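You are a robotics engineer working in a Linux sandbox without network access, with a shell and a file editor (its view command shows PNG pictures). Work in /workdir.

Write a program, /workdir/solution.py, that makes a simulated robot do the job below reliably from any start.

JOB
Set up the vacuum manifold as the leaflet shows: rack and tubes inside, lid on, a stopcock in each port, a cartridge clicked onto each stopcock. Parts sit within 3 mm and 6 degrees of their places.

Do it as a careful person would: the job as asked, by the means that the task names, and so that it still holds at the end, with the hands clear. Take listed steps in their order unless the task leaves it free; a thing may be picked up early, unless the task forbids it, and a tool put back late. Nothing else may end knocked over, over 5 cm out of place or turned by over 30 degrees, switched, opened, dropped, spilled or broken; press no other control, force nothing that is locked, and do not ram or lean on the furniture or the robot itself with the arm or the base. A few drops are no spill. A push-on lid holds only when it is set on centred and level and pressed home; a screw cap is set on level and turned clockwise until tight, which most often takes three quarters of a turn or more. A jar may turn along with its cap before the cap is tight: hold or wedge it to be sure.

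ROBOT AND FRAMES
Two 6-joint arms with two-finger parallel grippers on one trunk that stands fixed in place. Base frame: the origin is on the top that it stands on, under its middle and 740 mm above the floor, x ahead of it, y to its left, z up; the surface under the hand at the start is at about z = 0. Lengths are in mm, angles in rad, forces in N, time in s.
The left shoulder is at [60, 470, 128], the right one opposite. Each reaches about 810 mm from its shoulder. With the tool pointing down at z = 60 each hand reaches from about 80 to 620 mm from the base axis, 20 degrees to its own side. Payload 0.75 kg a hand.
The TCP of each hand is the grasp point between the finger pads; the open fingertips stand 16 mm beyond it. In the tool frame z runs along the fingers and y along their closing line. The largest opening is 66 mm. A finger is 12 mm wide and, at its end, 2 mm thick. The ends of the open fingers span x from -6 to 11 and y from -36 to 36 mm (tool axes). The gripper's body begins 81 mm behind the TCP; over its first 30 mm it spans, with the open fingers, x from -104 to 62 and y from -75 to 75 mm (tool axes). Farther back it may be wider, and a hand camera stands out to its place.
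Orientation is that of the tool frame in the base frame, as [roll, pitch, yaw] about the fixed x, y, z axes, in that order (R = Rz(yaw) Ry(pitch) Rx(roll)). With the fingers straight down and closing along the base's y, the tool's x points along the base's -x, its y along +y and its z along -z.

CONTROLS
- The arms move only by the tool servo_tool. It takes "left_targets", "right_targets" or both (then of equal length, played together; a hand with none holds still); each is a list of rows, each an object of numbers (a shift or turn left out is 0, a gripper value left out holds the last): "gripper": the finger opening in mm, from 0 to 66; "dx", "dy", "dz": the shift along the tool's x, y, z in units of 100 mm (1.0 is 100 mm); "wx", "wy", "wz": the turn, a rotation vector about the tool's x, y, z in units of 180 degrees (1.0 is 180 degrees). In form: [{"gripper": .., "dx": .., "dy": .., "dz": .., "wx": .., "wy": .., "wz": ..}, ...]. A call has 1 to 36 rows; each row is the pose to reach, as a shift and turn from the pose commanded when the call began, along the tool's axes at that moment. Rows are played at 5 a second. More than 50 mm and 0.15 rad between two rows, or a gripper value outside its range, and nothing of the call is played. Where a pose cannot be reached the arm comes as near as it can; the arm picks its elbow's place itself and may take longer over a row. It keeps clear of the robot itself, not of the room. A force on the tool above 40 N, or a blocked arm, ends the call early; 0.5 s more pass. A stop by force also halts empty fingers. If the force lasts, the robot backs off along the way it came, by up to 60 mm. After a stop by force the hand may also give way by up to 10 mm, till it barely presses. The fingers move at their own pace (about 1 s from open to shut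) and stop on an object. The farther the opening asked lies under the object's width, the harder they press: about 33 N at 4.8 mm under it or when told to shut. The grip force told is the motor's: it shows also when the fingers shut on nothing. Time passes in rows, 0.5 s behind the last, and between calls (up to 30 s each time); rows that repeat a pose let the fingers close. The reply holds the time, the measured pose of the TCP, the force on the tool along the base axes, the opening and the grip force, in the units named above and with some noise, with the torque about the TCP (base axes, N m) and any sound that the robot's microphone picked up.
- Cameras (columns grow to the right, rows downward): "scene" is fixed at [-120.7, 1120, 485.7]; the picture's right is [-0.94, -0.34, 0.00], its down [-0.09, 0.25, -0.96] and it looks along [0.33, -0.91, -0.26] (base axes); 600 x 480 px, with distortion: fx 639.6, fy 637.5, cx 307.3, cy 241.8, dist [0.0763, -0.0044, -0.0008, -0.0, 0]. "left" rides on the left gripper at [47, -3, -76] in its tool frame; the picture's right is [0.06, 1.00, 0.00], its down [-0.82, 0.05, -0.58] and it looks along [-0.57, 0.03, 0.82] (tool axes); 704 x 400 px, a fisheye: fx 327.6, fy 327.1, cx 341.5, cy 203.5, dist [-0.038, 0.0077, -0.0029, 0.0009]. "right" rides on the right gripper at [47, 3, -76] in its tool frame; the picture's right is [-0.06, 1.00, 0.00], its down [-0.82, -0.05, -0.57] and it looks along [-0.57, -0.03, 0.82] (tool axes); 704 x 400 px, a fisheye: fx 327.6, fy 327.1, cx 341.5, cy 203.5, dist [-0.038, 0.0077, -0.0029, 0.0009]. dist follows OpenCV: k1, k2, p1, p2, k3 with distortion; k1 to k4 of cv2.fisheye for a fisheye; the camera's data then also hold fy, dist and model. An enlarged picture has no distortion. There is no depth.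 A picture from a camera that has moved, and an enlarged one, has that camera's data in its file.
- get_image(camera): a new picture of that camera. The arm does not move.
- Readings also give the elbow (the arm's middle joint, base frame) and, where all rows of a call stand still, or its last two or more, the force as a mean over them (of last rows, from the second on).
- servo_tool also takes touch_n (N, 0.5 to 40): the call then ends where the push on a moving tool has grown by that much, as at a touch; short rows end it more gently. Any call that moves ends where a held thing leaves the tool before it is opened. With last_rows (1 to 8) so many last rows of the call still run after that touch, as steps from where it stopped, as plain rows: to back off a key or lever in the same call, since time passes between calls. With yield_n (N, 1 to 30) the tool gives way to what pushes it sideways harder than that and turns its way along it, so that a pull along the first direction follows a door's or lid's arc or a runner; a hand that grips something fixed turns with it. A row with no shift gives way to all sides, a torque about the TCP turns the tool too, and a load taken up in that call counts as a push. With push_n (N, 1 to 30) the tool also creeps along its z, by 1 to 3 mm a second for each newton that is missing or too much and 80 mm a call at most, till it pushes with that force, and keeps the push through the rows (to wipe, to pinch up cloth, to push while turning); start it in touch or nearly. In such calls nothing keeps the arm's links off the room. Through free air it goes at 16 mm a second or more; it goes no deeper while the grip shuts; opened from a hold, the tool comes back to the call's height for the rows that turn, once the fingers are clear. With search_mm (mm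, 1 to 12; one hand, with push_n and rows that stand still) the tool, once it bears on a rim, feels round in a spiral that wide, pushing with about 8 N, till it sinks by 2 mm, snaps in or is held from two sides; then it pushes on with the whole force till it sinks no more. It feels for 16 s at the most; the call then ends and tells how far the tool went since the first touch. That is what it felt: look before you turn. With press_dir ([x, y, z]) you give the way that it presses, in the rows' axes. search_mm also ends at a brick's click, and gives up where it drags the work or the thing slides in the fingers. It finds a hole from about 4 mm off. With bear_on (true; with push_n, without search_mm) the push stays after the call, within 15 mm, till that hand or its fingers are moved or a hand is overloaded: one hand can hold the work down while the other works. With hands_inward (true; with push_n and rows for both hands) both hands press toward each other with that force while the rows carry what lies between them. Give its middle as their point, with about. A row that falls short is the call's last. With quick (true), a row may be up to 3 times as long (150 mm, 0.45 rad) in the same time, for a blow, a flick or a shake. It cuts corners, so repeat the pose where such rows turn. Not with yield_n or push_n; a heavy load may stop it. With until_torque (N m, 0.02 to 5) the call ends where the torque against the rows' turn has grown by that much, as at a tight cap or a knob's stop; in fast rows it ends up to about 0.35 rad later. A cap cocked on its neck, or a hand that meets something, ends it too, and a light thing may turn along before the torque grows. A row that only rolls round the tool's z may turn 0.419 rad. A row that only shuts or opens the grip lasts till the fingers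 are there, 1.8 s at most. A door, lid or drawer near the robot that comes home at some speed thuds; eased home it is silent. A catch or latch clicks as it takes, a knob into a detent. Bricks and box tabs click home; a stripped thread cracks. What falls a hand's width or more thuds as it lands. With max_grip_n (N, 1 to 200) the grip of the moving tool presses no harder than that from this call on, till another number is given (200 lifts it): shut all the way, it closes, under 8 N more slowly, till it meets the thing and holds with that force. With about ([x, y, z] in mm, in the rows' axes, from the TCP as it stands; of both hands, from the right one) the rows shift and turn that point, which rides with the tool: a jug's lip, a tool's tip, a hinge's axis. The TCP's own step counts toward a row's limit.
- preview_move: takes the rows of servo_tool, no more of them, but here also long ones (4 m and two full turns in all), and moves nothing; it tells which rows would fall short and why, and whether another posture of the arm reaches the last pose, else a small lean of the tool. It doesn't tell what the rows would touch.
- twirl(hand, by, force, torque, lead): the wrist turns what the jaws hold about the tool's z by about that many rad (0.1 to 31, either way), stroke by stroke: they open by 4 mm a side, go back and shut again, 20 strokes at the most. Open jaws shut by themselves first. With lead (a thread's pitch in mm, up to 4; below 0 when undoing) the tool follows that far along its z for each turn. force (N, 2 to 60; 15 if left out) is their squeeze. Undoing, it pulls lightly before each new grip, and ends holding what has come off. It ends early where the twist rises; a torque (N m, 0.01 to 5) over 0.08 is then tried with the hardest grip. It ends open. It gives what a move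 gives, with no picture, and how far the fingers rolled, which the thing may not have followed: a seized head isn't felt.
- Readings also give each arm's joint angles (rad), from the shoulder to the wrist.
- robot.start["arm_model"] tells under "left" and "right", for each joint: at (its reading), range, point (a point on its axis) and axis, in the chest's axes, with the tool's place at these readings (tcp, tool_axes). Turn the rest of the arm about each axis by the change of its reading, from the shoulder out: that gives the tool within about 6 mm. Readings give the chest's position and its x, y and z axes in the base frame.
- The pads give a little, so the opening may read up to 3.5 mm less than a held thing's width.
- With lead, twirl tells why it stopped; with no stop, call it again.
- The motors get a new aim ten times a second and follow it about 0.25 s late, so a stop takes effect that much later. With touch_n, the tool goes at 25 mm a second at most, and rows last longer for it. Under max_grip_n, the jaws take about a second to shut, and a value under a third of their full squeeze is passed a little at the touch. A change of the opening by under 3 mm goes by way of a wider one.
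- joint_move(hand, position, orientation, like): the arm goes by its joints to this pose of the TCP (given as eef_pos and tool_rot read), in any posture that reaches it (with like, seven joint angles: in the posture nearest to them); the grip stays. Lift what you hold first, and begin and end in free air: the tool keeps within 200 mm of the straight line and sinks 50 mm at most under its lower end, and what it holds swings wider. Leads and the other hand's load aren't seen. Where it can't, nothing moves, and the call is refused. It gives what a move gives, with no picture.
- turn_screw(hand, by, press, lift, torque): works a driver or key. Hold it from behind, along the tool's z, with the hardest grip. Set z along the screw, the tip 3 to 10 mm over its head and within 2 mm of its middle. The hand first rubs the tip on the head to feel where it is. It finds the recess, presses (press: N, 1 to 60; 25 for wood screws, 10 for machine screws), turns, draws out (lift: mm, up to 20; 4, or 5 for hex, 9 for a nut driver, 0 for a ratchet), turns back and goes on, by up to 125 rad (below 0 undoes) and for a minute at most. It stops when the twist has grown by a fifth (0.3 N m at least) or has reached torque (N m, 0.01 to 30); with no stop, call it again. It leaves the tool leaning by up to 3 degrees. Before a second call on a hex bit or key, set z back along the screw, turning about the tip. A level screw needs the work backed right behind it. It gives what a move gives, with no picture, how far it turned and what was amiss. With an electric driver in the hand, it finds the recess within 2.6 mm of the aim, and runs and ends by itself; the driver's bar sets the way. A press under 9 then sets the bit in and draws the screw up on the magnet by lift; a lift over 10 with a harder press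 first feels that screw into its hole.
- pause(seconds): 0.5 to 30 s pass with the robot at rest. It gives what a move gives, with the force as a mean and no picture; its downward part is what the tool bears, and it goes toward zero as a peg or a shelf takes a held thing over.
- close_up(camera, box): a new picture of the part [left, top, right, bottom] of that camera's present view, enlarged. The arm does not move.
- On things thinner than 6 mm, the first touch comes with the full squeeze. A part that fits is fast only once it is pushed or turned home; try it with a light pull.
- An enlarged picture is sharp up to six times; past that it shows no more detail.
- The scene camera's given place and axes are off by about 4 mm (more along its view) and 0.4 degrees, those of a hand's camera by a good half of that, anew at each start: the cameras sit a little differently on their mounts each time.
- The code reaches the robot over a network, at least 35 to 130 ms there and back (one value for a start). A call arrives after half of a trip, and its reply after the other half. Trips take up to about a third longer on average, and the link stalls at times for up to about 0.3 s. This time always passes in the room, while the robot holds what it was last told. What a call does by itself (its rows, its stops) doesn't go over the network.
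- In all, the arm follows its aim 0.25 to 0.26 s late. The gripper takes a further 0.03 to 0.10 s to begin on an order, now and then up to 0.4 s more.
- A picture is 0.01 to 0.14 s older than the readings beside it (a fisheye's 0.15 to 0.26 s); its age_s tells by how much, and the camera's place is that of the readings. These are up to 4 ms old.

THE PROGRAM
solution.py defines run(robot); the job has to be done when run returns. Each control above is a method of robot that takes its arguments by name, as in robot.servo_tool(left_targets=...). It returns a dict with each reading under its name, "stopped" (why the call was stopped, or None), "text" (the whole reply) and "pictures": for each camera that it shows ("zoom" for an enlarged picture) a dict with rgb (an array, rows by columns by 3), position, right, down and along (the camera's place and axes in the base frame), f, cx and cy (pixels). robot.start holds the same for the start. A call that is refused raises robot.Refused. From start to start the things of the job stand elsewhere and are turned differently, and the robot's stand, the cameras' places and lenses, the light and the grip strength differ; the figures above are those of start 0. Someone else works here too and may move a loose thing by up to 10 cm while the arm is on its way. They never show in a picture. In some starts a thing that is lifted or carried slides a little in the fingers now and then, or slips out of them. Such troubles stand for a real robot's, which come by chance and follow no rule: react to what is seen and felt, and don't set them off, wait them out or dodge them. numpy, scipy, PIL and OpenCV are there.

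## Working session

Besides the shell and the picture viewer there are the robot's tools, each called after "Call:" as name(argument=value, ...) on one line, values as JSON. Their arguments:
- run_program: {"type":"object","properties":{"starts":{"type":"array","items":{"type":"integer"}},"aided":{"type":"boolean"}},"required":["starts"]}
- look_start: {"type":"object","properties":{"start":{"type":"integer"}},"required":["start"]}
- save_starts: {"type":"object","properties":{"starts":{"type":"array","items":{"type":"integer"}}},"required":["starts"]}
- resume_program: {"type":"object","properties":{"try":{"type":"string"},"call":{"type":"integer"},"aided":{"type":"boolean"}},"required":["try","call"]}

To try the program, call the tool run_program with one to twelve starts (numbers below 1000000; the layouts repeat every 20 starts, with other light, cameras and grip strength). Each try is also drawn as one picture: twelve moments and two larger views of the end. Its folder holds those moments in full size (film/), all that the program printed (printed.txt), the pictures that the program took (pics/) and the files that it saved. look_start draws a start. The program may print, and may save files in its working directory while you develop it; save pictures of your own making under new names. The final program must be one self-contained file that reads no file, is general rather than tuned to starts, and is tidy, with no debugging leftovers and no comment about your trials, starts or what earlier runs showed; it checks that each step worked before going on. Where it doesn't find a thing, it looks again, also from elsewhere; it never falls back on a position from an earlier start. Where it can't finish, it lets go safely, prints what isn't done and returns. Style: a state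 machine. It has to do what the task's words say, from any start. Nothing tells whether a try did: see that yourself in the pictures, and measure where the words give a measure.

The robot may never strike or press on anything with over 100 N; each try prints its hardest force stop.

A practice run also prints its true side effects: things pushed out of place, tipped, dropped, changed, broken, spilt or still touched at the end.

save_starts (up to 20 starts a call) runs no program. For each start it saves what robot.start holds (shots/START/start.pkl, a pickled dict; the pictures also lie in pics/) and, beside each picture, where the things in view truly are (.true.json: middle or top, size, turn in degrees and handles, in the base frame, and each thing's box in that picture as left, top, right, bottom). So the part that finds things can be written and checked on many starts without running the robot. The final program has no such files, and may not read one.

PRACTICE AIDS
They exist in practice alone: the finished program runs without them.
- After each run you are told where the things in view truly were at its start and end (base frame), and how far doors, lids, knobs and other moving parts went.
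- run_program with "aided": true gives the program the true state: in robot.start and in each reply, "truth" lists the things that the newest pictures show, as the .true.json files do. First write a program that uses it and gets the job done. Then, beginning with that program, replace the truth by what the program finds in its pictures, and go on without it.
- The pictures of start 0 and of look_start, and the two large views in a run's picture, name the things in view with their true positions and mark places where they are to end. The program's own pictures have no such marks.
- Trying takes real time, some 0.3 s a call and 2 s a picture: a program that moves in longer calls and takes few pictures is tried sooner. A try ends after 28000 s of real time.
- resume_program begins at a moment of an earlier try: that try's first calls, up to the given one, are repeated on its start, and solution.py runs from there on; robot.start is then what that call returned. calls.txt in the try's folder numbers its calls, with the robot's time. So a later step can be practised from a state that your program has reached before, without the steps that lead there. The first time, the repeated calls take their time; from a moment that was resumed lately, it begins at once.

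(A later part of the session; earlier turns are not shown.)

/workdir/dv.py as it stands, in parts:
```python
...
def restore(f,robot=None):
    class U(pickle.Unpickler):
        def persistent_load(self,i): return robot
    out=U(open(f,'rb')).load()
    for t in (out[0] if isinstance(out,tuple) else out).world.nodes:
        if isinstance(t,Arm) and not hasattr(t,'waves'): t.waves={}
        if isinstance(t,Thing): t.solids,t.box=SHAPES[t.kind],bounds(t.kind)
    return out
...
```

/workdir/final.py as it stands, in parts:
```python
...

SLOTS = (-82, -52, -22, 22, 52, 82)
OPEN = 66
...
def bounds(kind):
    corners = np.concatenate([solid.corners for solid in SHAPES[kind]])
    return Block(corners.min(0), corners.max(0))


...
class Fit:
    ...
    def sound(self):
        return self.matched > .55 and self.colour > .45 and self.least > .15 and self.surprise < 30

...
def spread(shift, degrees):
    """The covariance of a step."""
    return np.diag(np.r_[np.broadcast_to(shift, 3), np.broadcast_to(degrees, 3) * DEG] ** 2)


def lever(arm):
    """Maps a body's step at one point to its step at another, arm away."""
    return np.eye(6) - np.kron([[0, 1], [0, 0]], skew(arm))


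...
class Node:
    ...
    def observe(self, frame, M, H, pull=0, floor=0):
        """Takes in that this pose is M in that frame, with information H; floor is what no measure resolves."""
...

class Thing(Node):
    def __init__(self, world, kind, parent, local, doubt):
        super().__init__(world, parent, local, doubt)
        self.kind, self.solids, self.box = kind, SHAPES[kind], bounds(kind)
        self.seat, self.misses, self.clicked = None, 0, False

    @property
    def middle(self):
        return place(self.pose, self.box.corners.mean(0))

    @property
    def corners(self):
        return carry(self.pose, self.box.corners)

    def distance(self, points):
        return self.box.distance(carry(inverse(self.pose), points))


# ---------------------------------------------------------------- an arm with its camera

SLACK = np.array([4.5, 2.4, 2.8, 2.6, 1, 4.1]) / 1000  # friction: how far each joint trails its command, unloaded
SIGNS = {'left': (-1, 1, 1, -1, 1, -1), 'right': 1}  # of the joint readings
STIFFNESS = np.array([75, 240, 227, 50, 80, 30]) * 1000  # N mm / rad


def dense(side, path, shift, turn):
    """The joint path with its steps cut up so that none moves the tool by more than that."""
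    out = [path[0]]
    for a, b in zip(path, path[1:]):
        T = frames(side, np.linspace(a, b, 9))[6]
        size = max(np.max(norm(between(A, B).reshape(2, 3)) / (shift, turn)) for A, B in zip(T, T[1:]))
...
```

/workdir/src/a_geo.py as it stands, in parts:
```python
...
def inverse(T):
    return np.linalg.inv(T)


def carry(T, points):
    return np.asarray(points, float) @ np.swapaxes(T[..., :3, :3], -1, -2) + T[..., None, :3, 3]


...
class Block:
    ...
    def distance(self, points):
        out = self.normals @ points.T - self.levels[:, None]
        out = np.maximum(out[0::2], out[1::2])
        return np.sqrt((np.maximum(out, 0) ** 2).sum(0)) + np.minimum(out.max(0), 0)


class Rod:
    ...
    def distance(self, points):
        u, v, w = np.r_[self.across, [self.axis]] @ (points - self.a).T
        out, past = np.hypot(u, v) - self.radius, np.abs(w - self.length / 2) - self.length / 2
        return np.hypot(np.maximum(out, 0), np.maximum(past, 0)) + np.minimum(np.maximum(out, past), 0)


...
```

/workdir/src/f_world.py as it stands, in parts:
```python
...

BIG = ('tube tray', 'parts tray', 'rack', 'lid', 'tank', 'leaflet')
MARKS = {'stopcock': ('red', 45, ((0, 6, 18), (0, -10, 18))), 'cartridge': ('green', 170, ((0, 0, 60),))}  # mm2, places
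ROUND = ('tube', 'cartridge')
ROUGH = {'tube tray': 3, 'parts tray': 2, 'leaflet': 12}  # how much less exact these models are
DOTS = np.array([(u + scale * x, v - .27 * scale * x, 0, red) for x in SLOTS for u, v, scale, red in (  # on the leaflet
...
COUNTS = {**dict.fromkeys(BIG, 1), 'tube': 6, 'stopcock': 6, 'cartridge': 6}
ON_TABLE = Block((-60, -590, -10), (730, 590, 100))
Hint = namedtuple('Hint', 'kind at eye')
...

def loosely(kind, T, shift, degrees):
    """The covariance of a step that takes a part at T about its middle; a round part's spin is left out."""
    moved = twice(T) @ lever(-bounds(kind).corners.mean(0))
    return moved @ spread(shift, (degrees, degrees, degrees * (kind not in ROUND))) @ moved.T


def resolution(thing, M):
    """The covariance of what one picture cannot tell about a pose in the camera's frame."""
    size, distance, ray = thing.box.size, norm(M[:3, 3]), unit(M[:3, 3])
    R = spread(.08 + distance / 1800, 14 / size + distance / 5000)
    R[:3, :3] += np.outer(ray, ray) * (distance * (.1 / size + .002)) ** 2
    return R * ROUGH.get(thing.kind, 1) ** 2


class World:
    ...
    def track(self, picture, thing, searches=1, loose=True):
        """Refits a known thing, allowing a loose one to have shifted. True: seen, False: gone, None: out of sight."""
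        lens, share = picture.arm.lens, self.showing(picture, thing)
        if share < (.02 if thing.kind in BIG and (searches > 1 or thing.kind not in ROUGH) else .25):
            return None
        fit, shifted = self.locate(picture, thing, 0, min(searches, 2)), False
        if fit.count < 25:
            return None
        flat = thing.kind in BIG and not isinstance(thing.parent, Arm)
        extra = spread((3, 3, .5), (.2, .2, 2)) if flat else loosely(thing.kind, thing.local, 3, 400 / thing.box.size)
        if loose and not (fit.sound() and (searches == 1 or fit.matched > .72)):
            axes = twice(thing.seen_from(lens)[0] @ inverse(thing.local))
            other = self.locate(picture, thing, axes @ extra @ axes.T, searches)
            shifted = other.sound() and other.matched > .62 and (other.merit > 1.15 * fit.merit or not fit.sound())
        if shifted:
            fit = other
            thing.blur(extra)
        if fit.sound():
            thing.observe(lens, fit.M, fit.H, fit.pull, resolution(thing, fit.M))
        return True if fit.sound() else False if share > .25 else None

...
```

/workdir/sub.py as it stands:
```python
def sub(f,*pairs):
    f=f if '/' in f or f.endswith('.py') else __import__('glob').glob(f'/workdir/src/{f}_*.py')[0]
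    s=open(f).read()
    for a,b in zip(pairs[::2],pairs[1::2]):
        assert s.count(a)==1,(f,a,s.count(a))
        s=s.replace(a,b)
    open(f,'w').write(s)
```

View /workdir/v/a.png

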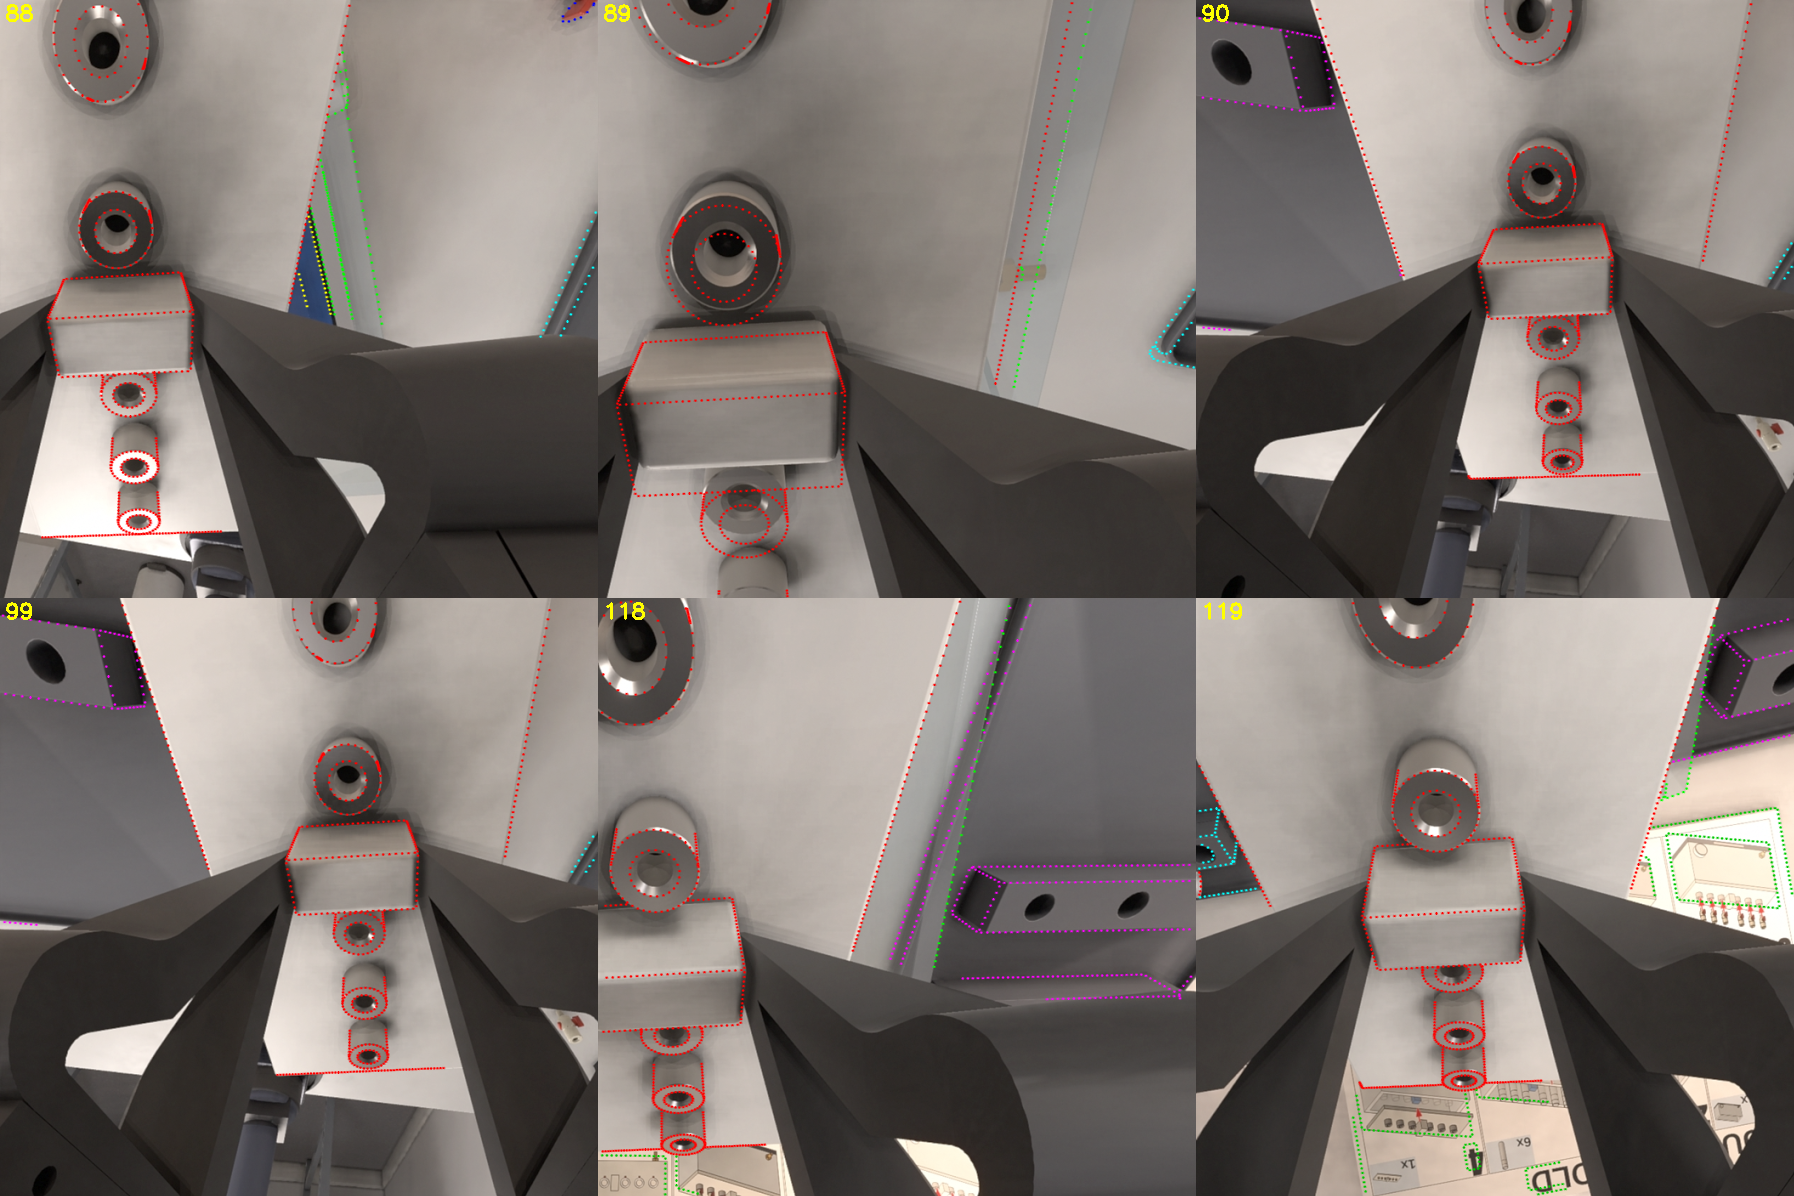

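```bash
cd /workdir; grep -v TEXT runs/033_start109/log.txt | awk '/== cartridge/{f=1} f' | grep -v "close_in\|grasp\|release" | cut -c1-135 | sed -n '1,75p'
```

```text
c583 p192 1696s choose == cartridge at (373.2 -398.4 19.2) right cost 15.0 tilt 65 seat (0.0 0.0 28.7) cpu9 
c583 p192 1720s approach (1.5 -0.4 70.5)(0.1 0.4 0.0) gap 25.8 cartr+9 pT-6(c0.6l0.3s0) cartr+8
c591 p194 1733s lift (0.0 -0.2 0.3)(0.1 1.4 0.2) gap 13.8 cartr*+9 cartr-5(c0.5l0.3s3)
c593 p195 1740s carry (-0.4 -1.1 26.0)(0.2 0.0 -0.2) cartr*+7 stopc+8 lid+7
c595 p196 1744s align (-0.8 -0.5 16.2)(0.3 -0.1 -0.1) cartr*+7 stopc+9 lid+6
c597 p197 1755s insert (0.7 1.6 5.3)(0.6 0.3 -0.3) 
!! the cartridge did not go in
c601 p197 1755s jammed 
c601 p197 1757s align (0.4 -2.4 12.2)(-1.7 -0.2 -0.7) cartr*+7 stopc+8 lid+7
c603 p198 1769s insert (-0.4 1.9 4.3)(0.8 0.2 -0.1) 
c607 p198 1773s press (-0.1 0.8 -0.7)(1.9 0.3 -0.2) cartr*+8 stopc+9 lid+6
c612 p199 1780s check (0.0 0.0 -0.0)(0.0 0.2 -0.2) cartr+8 stopc+8 lid+8
c613 p200 1780s choose == cartridge at (282.9 -404.8 18.9) right cost 12.5 tilt 65 seat (0.0 0.0 28.7) cpu8 
c613 p200 1802s approach (-1.9 -1.2 70.1)(0.2 -0.1 0.0) gap 25.8 cartr+9
c622 p202 1815s lift (-0.2 -0.1 1.3)(0.2 0.4 0.1) gap 14.1 cartr*+9
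c624 p203 1826s carry (1.5 -0.8 24.1)(0.2 0.1 -0.2) cartr*+7 stopc+8 cartr+9 lid+7
c627 p204 1830s align (0.2 -0.4 16.1)(0.2 0.1 -0.1) cartr*+8 cartr+9 stopc+9 lid+7
c629 p205 1840s insert (0.3 2.3 6.3)(0.8 0.2 0.0) 
!! the cartridge did not go in
c633 p205 1840s jammed 
c633 p205 1842s align (-0.7 -3.0 13.8)(-0.7 0.2 -1.7) cartr*+8 cartr+9 stopc+7 lid+7
c635 p206 1853s insert (-0.4 1.7 4.1)(0.5 -0.4 -0.2) 
c639 p206 1857s press (0.2 0.8 -0.1)(-0.1 -0.2 0.8) cartr*+8 cartr+9 lid+7 stopc+10
c644 p207 1864s check (0.1 0.0 0.0)(-0.1 0.0 1.0) cartr+8 cartr+9 lid+7 stopc+9 stopc+8
c645 p208 1864s choose == cartridge at (411.7 20.7 9.3) right cost 5.3 tilt 65 seat (0.0 0.0 28.7) cpu6 
c645 p208 1883s approach (1.8 0.8 71.2)(-0.2 0.3 0.2) gap 26.0 cartr+8
c653 p210 1896s lift (1.6 0.1 1.4)(-0.1 0.8 0.0) gap 14.1 cartr*+9
c655 p211 1904s carry (-0.0 -2.3 25.8)(0.3 0.0 0.2) cartr*+7 stopc+8 lid+7
c657 p212 1908s align (-0.6 -2.0 13.5)(-0.2 0.0 -0.0) cartr*+8 stopc+9 lid+8
c659 p213 1919s insert (0.3 1.7 5.2)(0.7 0.3 0.0) 
!! the cartridge did not go in
c663 p213 1919s jammed 
c663 p213 1921s align (-0.7 -3.6 14.3)(0.6 0.9 -2.0) cartr*+7 stopc+8 lid+7
c665 p214 1930s insert (0.8 0.3 3.6)(0.5 0.0 0.1) 
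c667 p214 1934s press (0.7 1.6 -0.1)(-2.3 -0.2 -0.1) cartr*+8 stopc+9 lid+8
c672 p215 1940s check (0.0 0.0 0.0)(-0.2 0.0 -0.3) cartr+7 stopc+10 lid+8
c673 p216 1940s choose == cartridge at (521.5 -419.1 7.8) right cost 5.7 tilt 65 seat (0.0 0.0 28.7) 
c673 p216 1959s approach (-0.3 -2.2 70.6)(0.2 0.2 0.1) gap 25.8 cartr+9
c681 p218 1972s lift (-1.2 0.2 0.6)(-0.0 -0.2 -0.2) gap 14.0 cartr*+8
c683 p219 1982s carry (1.9 -0.9 25.2)(0.2 0.2 -0.7) cartr*+8 stopc+8 cartr+9 lid+7
c686 p220 1986s align (-1.9 -0.2 16.5)(1.1 0.2 0.5) cartr*+8 cartr+8 stopc+9 lid+7
c688 p221 1997s insert (-0.0 1.3 6.0)(0.7 0.6 -0.2) 
!! the cartridge did not go in
c692 p221 1997s jammed 
c692 p221 2000s align (1.6 -3.3 12.6)(1.0 -0.3 0.8) cartr*+8 cartr+9 stopc+8 lid+7
c694 p222 2008s insert (-0.5 1.6 3.2)(0.7 -0.2 0.1) 
c696 p222 2012s press (-0.2 0.7 -0.7)(-2.9 -0.3 0.3) cartr*+8 cartr+10 stopc+9 lid+7
c701 p223 2019s check (0.0 0.0 -0.0)(-0.1 -0.0 0.2) cartr+8 cartr+10 lid+8 cartr+7 stopc+9
c702 p224 2019s choose == cartridge at (345.1 -309.8 12.8) right cost 7.0 tilt 78 seat (0.0 0.0 28.7) 
c702 p224 2039s approach (-0.9 0.8 70.1)(-0.1 -0.0 0.0) gap 25.9 cartr+9 pT+8 cartr-2(c0.2l0.1s0)
c711 p226 2052s lift (-0.1 0.2 1.2)(0.3 0.5 -0.2) gap 13.9 cartr*+9
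c713 p227 2058s carry (-0.0 0.8 25.2)(-0.6 0.2 -0.4) cartr*+9 cartr+8 stopc+8 lid+9 cartr+9
c715 p228 2062s align (0.5 0.8 15.8)(0.1 0.0 -0.2) cartr*+9 cartr+9 stopc+8 lid+9
c717 p229 2073s insert (-1.3 0.8 6.1)(0.6 0.6 0.0) 
!! the cartridge did not go in
c721 p229 2073s jammed 
c721 p229 2075s align (0.3 0.1 15.6)(0.3 0.1 -0.2) cartr*+9 cartr+10 stopc-5(c0.5l0.3s3) lid+9 cartr+9
c723 p230 2086s insert (-0.6 0.8 3.2)(0.4 0.2 -0.1) 
c727 p230 2090s press (-0.1 0.2 0.7)(0.6 0.1 0.0) cartr*+9 lid+9 cartr+10 stopc+8
c732 p231 2097s check (-0.0 0.0 0.1)(0.2 0.1 0.1) cartr+9 lid+9 cartr+9 cartr+7 stopc+8
c733 p232 2097s choose == cartridge at (257.9 -264.8 35.4) right cost 7.3 tilt 120 seat (381.7 32.1 9.5) RELAY cpu8 
c733 p232 2113s approach (0.6 -2.0 71.3)(0.2 0.1 -0.2) gap 65.4 cpu5 cartr-3(c0.4l0.0s7) cartr-3(c0.0l0.2s0) cartr-3(c0.3l0.0s6) cartr-
!! miss: the cartridge did not show where it was
c737 p234 2121s miss cartr-3(c0.0l0.1s9) cartr-2(c0.2l0.1s7)
c739 p235 2121s recover 
c739 p235 2121s search 
c739 p235 2121s choose == cartridge at (274.7 -274.3 18.9) right cost 4.7 tilt 55 seat (0.0 0.0 28.7) 
c739 p235 2130s approach (0.4 1.3 71.3)(-0.3 -0.2 -0.4) gap 65.4 cpu5 pT+8 cartr-3(c0.2l0.2s4) pT+8 cartr-2(c0.2l0.1s5)
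!! miss: the cartridge did not show where it was
c743 p237 2140s miss cartr+8 cartr-2(c0.6l0.1s0) pT+8
c745 p238 2140s recover 
c745 p238 2140s search 
c745 p238 2140s choose == cartridge at (269.7 -238.4 13.6) right cost 8.2 tilt 78 seat (0.0 0.0 28.7) 
c745 p238 2151s approach (1.0 -0.4 72.0)(0.1 -0.1 -0.2) gap 25.3 cartr+9
c753 p240 2164s lift (-0.7 0.0 1.7)(0.1 0.2 0.0) gap 14.1 cartr*+9
```

```bash
cd /workdir; grep -v TEXT runs/033_start106/log.txt | sed -n '208,290p' | grep -v "close_in\|lift\|align" | cut -c1-140;  grep -v TEXT runs/033_start106/log.txt | tail -32 | cut -c1-150
```

```text
c447 p141 1119s choose == lid at (477.4 -50.1 136.3) right cost 3.2 tilt 28 seat (0.0 0.0 114.0) 
c447 p141 1127s approach (1.0 -2.2 70.1)(-0.1 -0.1 0.3) gap 42.1 lid+9
c453 p143 1135s grasp (-0.3 0.2 1.0)(-0.1 -0.1 -0.0) gap 31.3 lid*+8
c456 p144 1140s right (0.6 -0.8 2.3)(-0.3 -0.5 0.1) 
c457 p144 1144s press (0.6 -1.2 2.5)(-0.7 -0.2 -0.0) lid*+8
c460 p145 1148s right (0.4 -0.8 2.4)(-0.7 -0.3 -0.1) 
c461 p145 1152s press (0.5 -0.8 2.6)(-0.6 0.0 0.0) lid*+8
c464 p146 1157s right (0.3 -0.8 2.4)(-0.3 -0.1 0.1) 
c465 p146 1161s press (0.6 -1.1 2.4)(-0.7 -0.2 0.1) lid*+8
c468 p147 1166s release (0.4 -1.0 2.5)(-0.7 -0.3 0.1) 
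c470 p147 1166s check (-0.3 -0.5 2.1)(-0.5 -0.0 0.2) lid+9
c471 p148 1166s choose == stopcock at (362.9 -151.8 18.1) right cost 3.6 tilt 45 seat (82.0 0.0 18.8) cpu5 
c471 p148 1180s approach (-0.3 0.7 71.5)(-0.5 0.0 0.6) gap 22.8 cartr+9 stopc+8
c477 p150 1188s grasp (0.4 0.1 0.9)(-0.3 -0.0 -0.0) gap 10.8 
c481 p151 1203s carry (1.3 0.4 31.3)(-0.3 -0.4 -0.1) stopc*+6 lid+10
c486 p153 1217s insert (-0.5 0.5 1.6)(-0.2 0.1 0.3) 
c490 p153 1220s press (5.8 0.9 -0.4)(-1.6 -13.4 -1.4) stopc*+6 lid+7
c493 p154 1234s right (0.9 1.7 0.4)(0.1 -0.2 0.2) 
c495 p154 1237s press (1.7 1.3 -0.2)(-0.1 -0.2 0.1) stopc*-6(c0.7l0.1s1) lid+10
c498 p155 1244s right (1.5 0.1 0.4)(-0.0 -0.2 0.2) 
c499 p155 1247s press (1.2 0.8 -0.0)(-0.1 0.0 0.2) stopc*-6(c0.7l0.1s0) lid+9
c502 p156 1253s release (0.4 0.6 0.6)(-0.0 0.3 0.3) 
c504 p156 1253s check (0.1 -0.8 0.3)(-0.5 -0.5 -2.8) stopc+8 lid+8
c505 p157 1253s choose == stopcock at (195.1 -263.1 11.1) right cost 3.6 tilt 45 seat (52.0 0.0 18.8) 
c505 p157 1267s approach (1.6 -3.3 67.4)(-0.1 0.3 -0.0) gap 22.3 stopc+8
c511 p159 1275s grasp (0.5 -0.2 0.7)(0.5 0.1 0.0) gap 11.3 
c515 p160 1286s carry (0.4 2.0 26.5)(-0.1 0.2 0.7) stopc*+7 stopc+8 lid+10
c519 p162 1298s insert (0.4 0.1 0.1)(0.1 0.0 -0.1) 
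c521 p162 1302s press (1.0 0.1 -2.9)(-0.4 0.2 0.3) stopc*+6 stopc+9 lid+9
c524 p163 1307s right (0.6 -0.4 0.2)(-0.3 -0.1 0.0) 
c525 p163 1311s press (1.2 0.2 -2.9)(-0.4 0.0 0.3) stopc*+7 stopc+9 lid+9
c528 p164 1316s right (0.4 0.4 0.2)(-0.1 0.0 -0.0) 
c529 p164 1320s press (1.1 0.1 -2.7)(-0.4 0.0 0.3) stopc*+6 stopc+9 lid+9
c532 p165 1326s release (0.8 0.6 -2.8)(-0.1 0.1 0.2) 
c534 p165 1326s check (1.0 -0.5 -2.3)(-0.4 0.5 3.4) stopc+7 lid+9 stopc+9
c535 p166 1326s choose == stopcock at (470.7 1.9 150.9) right cost 3.6 tilt 45 seat (52.0 0.0 18.8) 
c535 p166 1333s approach (1.1 -3.8 70.4)(0.6 -0.1 -0.1) gap 21.9 lid+9 stopc+8 stopc+8
c541 p168 1342s grasp (0.7 -0.0 0.9)(0.0 -0.1 -0.0) gap 11.0 stopc*-6(c0.6l0.4s0) stopc+9 lid+9
c544 p169 1348s right (0.8 -0.4 -2.1)(-0.4 0.1 -0.1) 
c545 p169 1352s press (0.5 0.1 -2.4)(-0.2 0.2 -0.1) stopc*+6 stopc+9 lid+9
c548 p170 1358s release (0.4 -0.1 -2.2)(-0.0 0.4 -0.1) 
c550 p170 1358s check (0.6 -0.5 -2.1)(-0.3 0.7 0.3) stopc+8 stopc+9 lid+9
c551 p171 1358s choose == stopcock at (470.7 1.3 151.2) right cost 3.6 tilt 45 seat (52.0 0.0 18.8) 
c551 p171 1365s approach (1.7 -0.7 70.5)(0.0 0.4 0.2) gap 22.3 lid+9 stopc+8 stopc+8
c557 p173 1374s grasp (0.8 -0.1 -0.1)(0.2 -1.3 0.3) gap 11.1 stopc*+7 stopc+9 lid+9
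c560 p174 1380s right (0.9 -0.6 -1.4)(-0.2 0.2 0.1) 
c561 p174 1383s press (1.2 0.4 -2.4)(-0.6 -0.1 -0.6) stopc*+6 stopc+9 lid+9
c564 p175 1390s release (0.6 0.0 -3.0)(-0.5 -0.0 -0.7) 
c566 p175 1390s check (-0.3 -0.0 -2.0)(-0.4 0.8 6.6) stopc+8 lid+8 stopc+8
c567 p176 1390s choose == stopcock at (465.1 29.9 152.6) left cost 3.6 tilt 45 seat (82.0 0.0 18.8) 
c567 p176 1410s approach (-1.6 -3.2 73.0)(-0.9 1.2 -1.7) gap 22.5 lid+8 stopc+8 stopc+7
c574 p178 1419s grasp (-0.4 0.3 -0.8)(0.2 -2.1 -0.9) gap 11.0 stopc*+7 stopc+8 lid+9
c577 p179 1425s right (0.2 -0.8 -0.3)(-0.1 0.2 -0.1) 
c578 p179 1428s press (1.2 -0.6 0.3)(-0.1 -0.2 0.2) stopc*+7 stopc+9 lid+7
c581 p180 1435s release (-1.1 -0.9 2.1)(-0.2 0.4 -0.1) 
c583 p180 1435s check (0.7 -0.3 0.9)(-0.2 0.7 -1.2) stopc+7 stopc+8 lid+8
c584 p181 1435s choose == stopcock at (471.6 1.6 151.3) right cost 3.5 tilt 45 seat (52.0 0.0 18.8) 
c584 p181 1456s approach (1.2 1.0 69.9)(0.3 0.2 0.4) gap 22.1 lid+8 stopc+8 stopc+7
c591 p183 1465s grasp (-1.6 0.7 -0.3)(-0.6 -1.0 -1.3) gap 10.8 stopc*+8 stopc+8 lid+9
c594 p184 1472s right (-0.3 -0.3 1.0)(0.1 0.2 -0.3) 
c595 p184 1475s press (0.2 -0.1 -1.0)(0.0 -0.0 0.0) stopc*+8 lid+10
c598 p185 1482s release (-1.8 -1.5 -0.1)(-0.1 0.2 -0.2) 
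c600 p185 1482s check (0.1 -0.5 0.2)(0.2 -0.0 -0.3) stopc+8 stopc+8 lid+9
c601 p186 1482s choose == stopcock at (226.2 -313.8 17.8) right cost 4.2 tilt 30 seat (22.0 0.0 18.8) 
c601 p186 1494s approach (1.3 -3.8 69.3)(0.0 0.1 0.3) gap 22.2 stopc+8
c607 p188 1502s grasp (1.6 0.1 0.4)(-0.1 -0.1 0.2) gap 11.0 
c611 p189 1511s carry (0.4 -0.8 27.6)(-1.8 -1.5 -10.5) stopc*+9 lid+9 stopc+7 stopc+8
c615 p191 1524s insert (1.2 -0.3 0.8)(-0.2 0.2 0.1) 
c617 p191 1528s press (0.5 -0.2 0.0)(-0.3 0.3 -0.1) stopc*+8 lid+9
c941 p293 2362s survey tank+9 tT+8 lid+8 leafl+7
c944 p294 2362s search 
c944 p294 2362s choose 
c944 p294 2371s survey tank-5(c0.5l0.4s2) lid+7 tT+6 leafl+6
c946 p295 2371s search 
c946 p295 2371s choose 
c946 p295 2380s survey lid+9 tank+8 pT+9 tT+8 leafl+7
c948 p296 2380s search 
c948 p296 2380s choose 
c948 p296 2388s survey pT+9 tank+7 lid+7
c951 p297 2388s search 
c951 p297 2388s choose 
c951 p297 2397s survey tank+7 tT+9 lid+6 leafl+8
c954 p298 2397s search 
c954 p298 2397s choose 
c954 p298 2408s survey pT+7 lid+10 tank+7 tT+7
c957 p299 2408s search 
c957 p299 2408s choose 
c957 p299 2413s survey pT+7 lid+6 tank+8 leafl+7
c959 p300 2413s search 
c959 p300 2413s choose 
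c959 p300 2419s survey 
c961 p301 2419s search 
c961 p301 2419s choose 
c961 p301 2429s survey lid+8 tank+7 tT+8 pT+8 leafl+7
c964 p302 2429s search 
c964 p302 2429s choose 
c964 p302 2434s finish 
!! not done: 1 of 1 rack(s) not seen in place
!! not done: 1 of 6 stopcock(s) not seen in place
!! not done: 1 of 6 cartridge(s) not seen in place
c965 p302 2434s report 
```

```bash
cd /workdir; sed -n '408,440p' runs/033_start106/log.txt | cut -c1-170
```

```text
c850 p261 2085s survey pT+8 lid+8 tank+8
c853 p262 2090s search 
c855 p263 2090s search 
c855 p263 2090s choose == cartridge at (546.1 -262.7 21.5) right cost 6.5 tilt 105 seat (145.7 -49.9 9.5) RELAY cpu7 
c855 p263 2105s approach (0.2 -0.2 68.7)(-0.1 0.3 0.2) gap 22.1 cartr+9
c859 p264 2108s close_in (-1.8 0.8 26.3)(0.1 -0.1 -0.1) gap 22.1 cartr+9
c861 p265 2113s grasp (-3.0 -0.0 -2.1)(-0.1 -0.6 -0.2) gap 14.1 
c863 p265 2117s lift (-3.7 -0.3 -2.1)(-0.3 0.1 -0.8) gap 14.1 cartr*+10
c865 p266 2125s carry (0.4 -5.4 25.5)(1.6 0.3 0.7) cartr*+9 cartr+8 stopc-9(c0.2l0.0s1) stopc+10
c867 p267 2129s align (-1.8 -0.3 17.5)(-0.4 0.3 -1.5) cartr*+9 cartr+7 stopc+10 stopc+9 lid+9
c869 p268 2140s insert (-2.6 -0.3 6.6)(-0.7 -0.3 -1.0) 
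!! the cartridge did not go in
c873 p268 2140s jammed 
c873 p268 2142s align (-0.1 0.8 6.3)(1.7 -2.4 0.0) cartr*+9 cartr-5(c0.5l0.1s1) stopc+10 stopc+9 lid+9
c875 p269 2150s insert (0.2 0.8 -0.4)(0.0 0.3 -0.2) 
    TEXT 878 heard: snap
c877 p269 2154s press (-0.4 1.2 -7.5)(1.2 0.2 -0.4) cartr*+10 lid+10 stopc-6(c0.3l0.0s2)
c880 p270 2161s release (0.0 -0.0 -0.0)(0.0 -0.0 -0.3) 
c882 p270 2161s check (-0.7 0.1 -7.3)(3.8 -1.9 -0.3) cartr+10 stopc+10 cartr+8 lid+7 stopc+8
c883 p271 2161s choose 
c883 p271 2173s inspect lid+9 cartr+9 cartr+8 cartr+8 cartr-3(c0.0l0.1s0) cartr+8 cartr+9 tank+7 stopc+9 leafl+7
c886 p272 2173s choose 
c886 p272 2178s inspect lid+9 cartr+9 cartr+9 cartr+9 cartr-3(c0.1l0.2s0) cartr+8 cartr+9 tank+9 stopc+9 leafl+7
c888 p273 2178s choose == cartridge at (471.2 -75.6 192.3) right cost 2.8 tilt 35 seat (0.0 0.0 28.7) 
c888 p273 2193s approach (0.8 0.1 70.3)(0.1 -0.3 -0.1) gap 65.6 cartr-4(c0.4l0.2s6) cartr+8 lid+7 cartr+8 cartr+7 stopc+8 stopc+8 stopc+7 lid+7 cartr-4(c0.4l0.1s5) cartr+
!! miss: the cartridge did not show where it was
c893 p275 2200s miss lid+7 cartr+8 cartr-5(c0.5l0.4s1) cartr+8 cartr+8 stopc+7 stopc+7 stopc+8 stopc+8 tank+9
c895 p276 2200s recover 
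c895 p276 2213s search tank-7(c0.1l0.2s2) lid+7
c899 p277 2213s search 
c899 p277 2213s choose 
c899 p277 2223s survey lid+8 pT+8 tank+9 leafl+6
c902 p278 2223s search 
```

```bash
cd /workdir; cat > /tmp/e6.py <<'E'
from sub import sub
sub('f','''ON_TABLE =''','''PLAY = {  # how far a seated part can be from its place, with a spin of 0 where that does not show
    'rack': spread((2, 2, .1), (.05, .05, 1)), 'tube': spread((.5, .5, .3), (.7, .7, 0)),
    'lid': spread((.7, .7, .2), (.1, .1, .3)), 'stopcock': spread((.2, .2, .3), (.6, .6, 8)),
    'cartridge': spread((.2, .2, .3), (.6, .6, 0))}
ON_TABLE =''',
'''        flat = thing.kind in BIG and not isinstance(thing.parent, Arm)
        extra = spread((3, 3, .5), (.2, .2, 2)) if flat else loosely(thing.kind, thing.local, 3, 400 / thing.box.size)
        if loose and not (fit.sound() and (searches == 1 or fit.matched > .72)):
''','''        extra = thing.leeway()
        if loose and share > .3 and not (fit.sound() and (searches == 1 or fit.matched > .72)):
''')
s=open('/workdir/src/f_world.py').read()
a=s.index('PLAY = {');b=s.index('ON_TABLE =');play=s[a:b];s=s[:a]+s[b:]
a=s.index('def loosely(');b=s.index('def resolution(');loose=s[a:b];s=s[:a]+s[b:]
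s=s.replace("BIG = ('tube tray', 'parts tray', 'rack', 'lid', 'tank', 'leaflet')\n",'').replace("ROUND = ('tube', 'cartridge')\n",'')
open('/workdir/src/f_world.py','w').write(s)
sub('b',"SLOTS = (","BIG = ('tube tray', 'parts tray', 'rack', 'lid', 'tank', 'leaflet')\nROUND = ('tube', 'cartridge')\nSLOTS = (")
sub('d','def lever(',loose+'def lever(','class Thing(Node):\n',play+'\n\nclass Thing(Node):\n',
'self.seat, self.misses, self.clicked = None, 0, False','self.seat, self.misses, self.clicked, self.settled = None, 0, False, False',
'''        return self.box.distance(carry(inverse(self.pose), points))
''','''        return self.box.distance(carry(inverse(self.pose), points))

    def leeway(self):
        """The covariance of a shift that it may have had unseen."""
        if self.settled:
            return PLAY[self.kind]
        if self.kind in BIG and not self.seat and not isinstance(self.parent, Arm):
            return spread((3, 3, .1), (.05, .05, 2))
        return loosely(self.kind, self.local, 3, 400 / self.box.size)

    def settle(self, local):
        """Takes in that it is down in its seat, at about this pose on its parent."""
        self.observe(self.parent, local, np.linalg.pinv(PLAY[self.kind]) * (self.kind != 'rack' or np.diag([0, 0, 1, 1, 1, 0])))
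        self.settled = True
''')
sub('dv.py',"if isinstance(t,Thing): t.solids,t.box=SHAPES[t.kind],bounds(t.kind)","if isinstance(t,Thing): t.solids,t.box=SHAPES[t.kind],bounds(t.kind);t.__dict__.setdefault('settled',False)")
E
PYTHONPATH=. python /tmp/e6.py; sed -n '/^def home/,/^class Planner/p' src/i_grasp.py
```

```text
def home(part, seat):
    """The rightly seated pose on the seat's owner that is nearest to the part's; a clicked one rights its owner too."""
    spin = heading((inverse(seat.local) @ part.seen_from(seat.owner)[0])[:3, 0])
    spin = np.pi * round(spin / np.pi) if part.kind in BIG else spin * any_spin(part, seat)
    righted = inverse(seat.owner.local) @ seat.owner.seat.local if part.clicked and seat.owner.seat else np.eye(4)
    return righted @ seat.local @ turned(Z, spin)


def misfit(part, seat):
    """How far the part is off its seat, as a share of the 3 mm and 6 degrees allowed."""
    middle = pose(part.box.corners.mean(0))
    step = between(home(part, seat) @ middle, part.seen_from(seat.owner)[0] @ middle)
    return max(norm(step[:3]) / 3, norm(step[3:]) / (6 * DEG))


class Planner:
```

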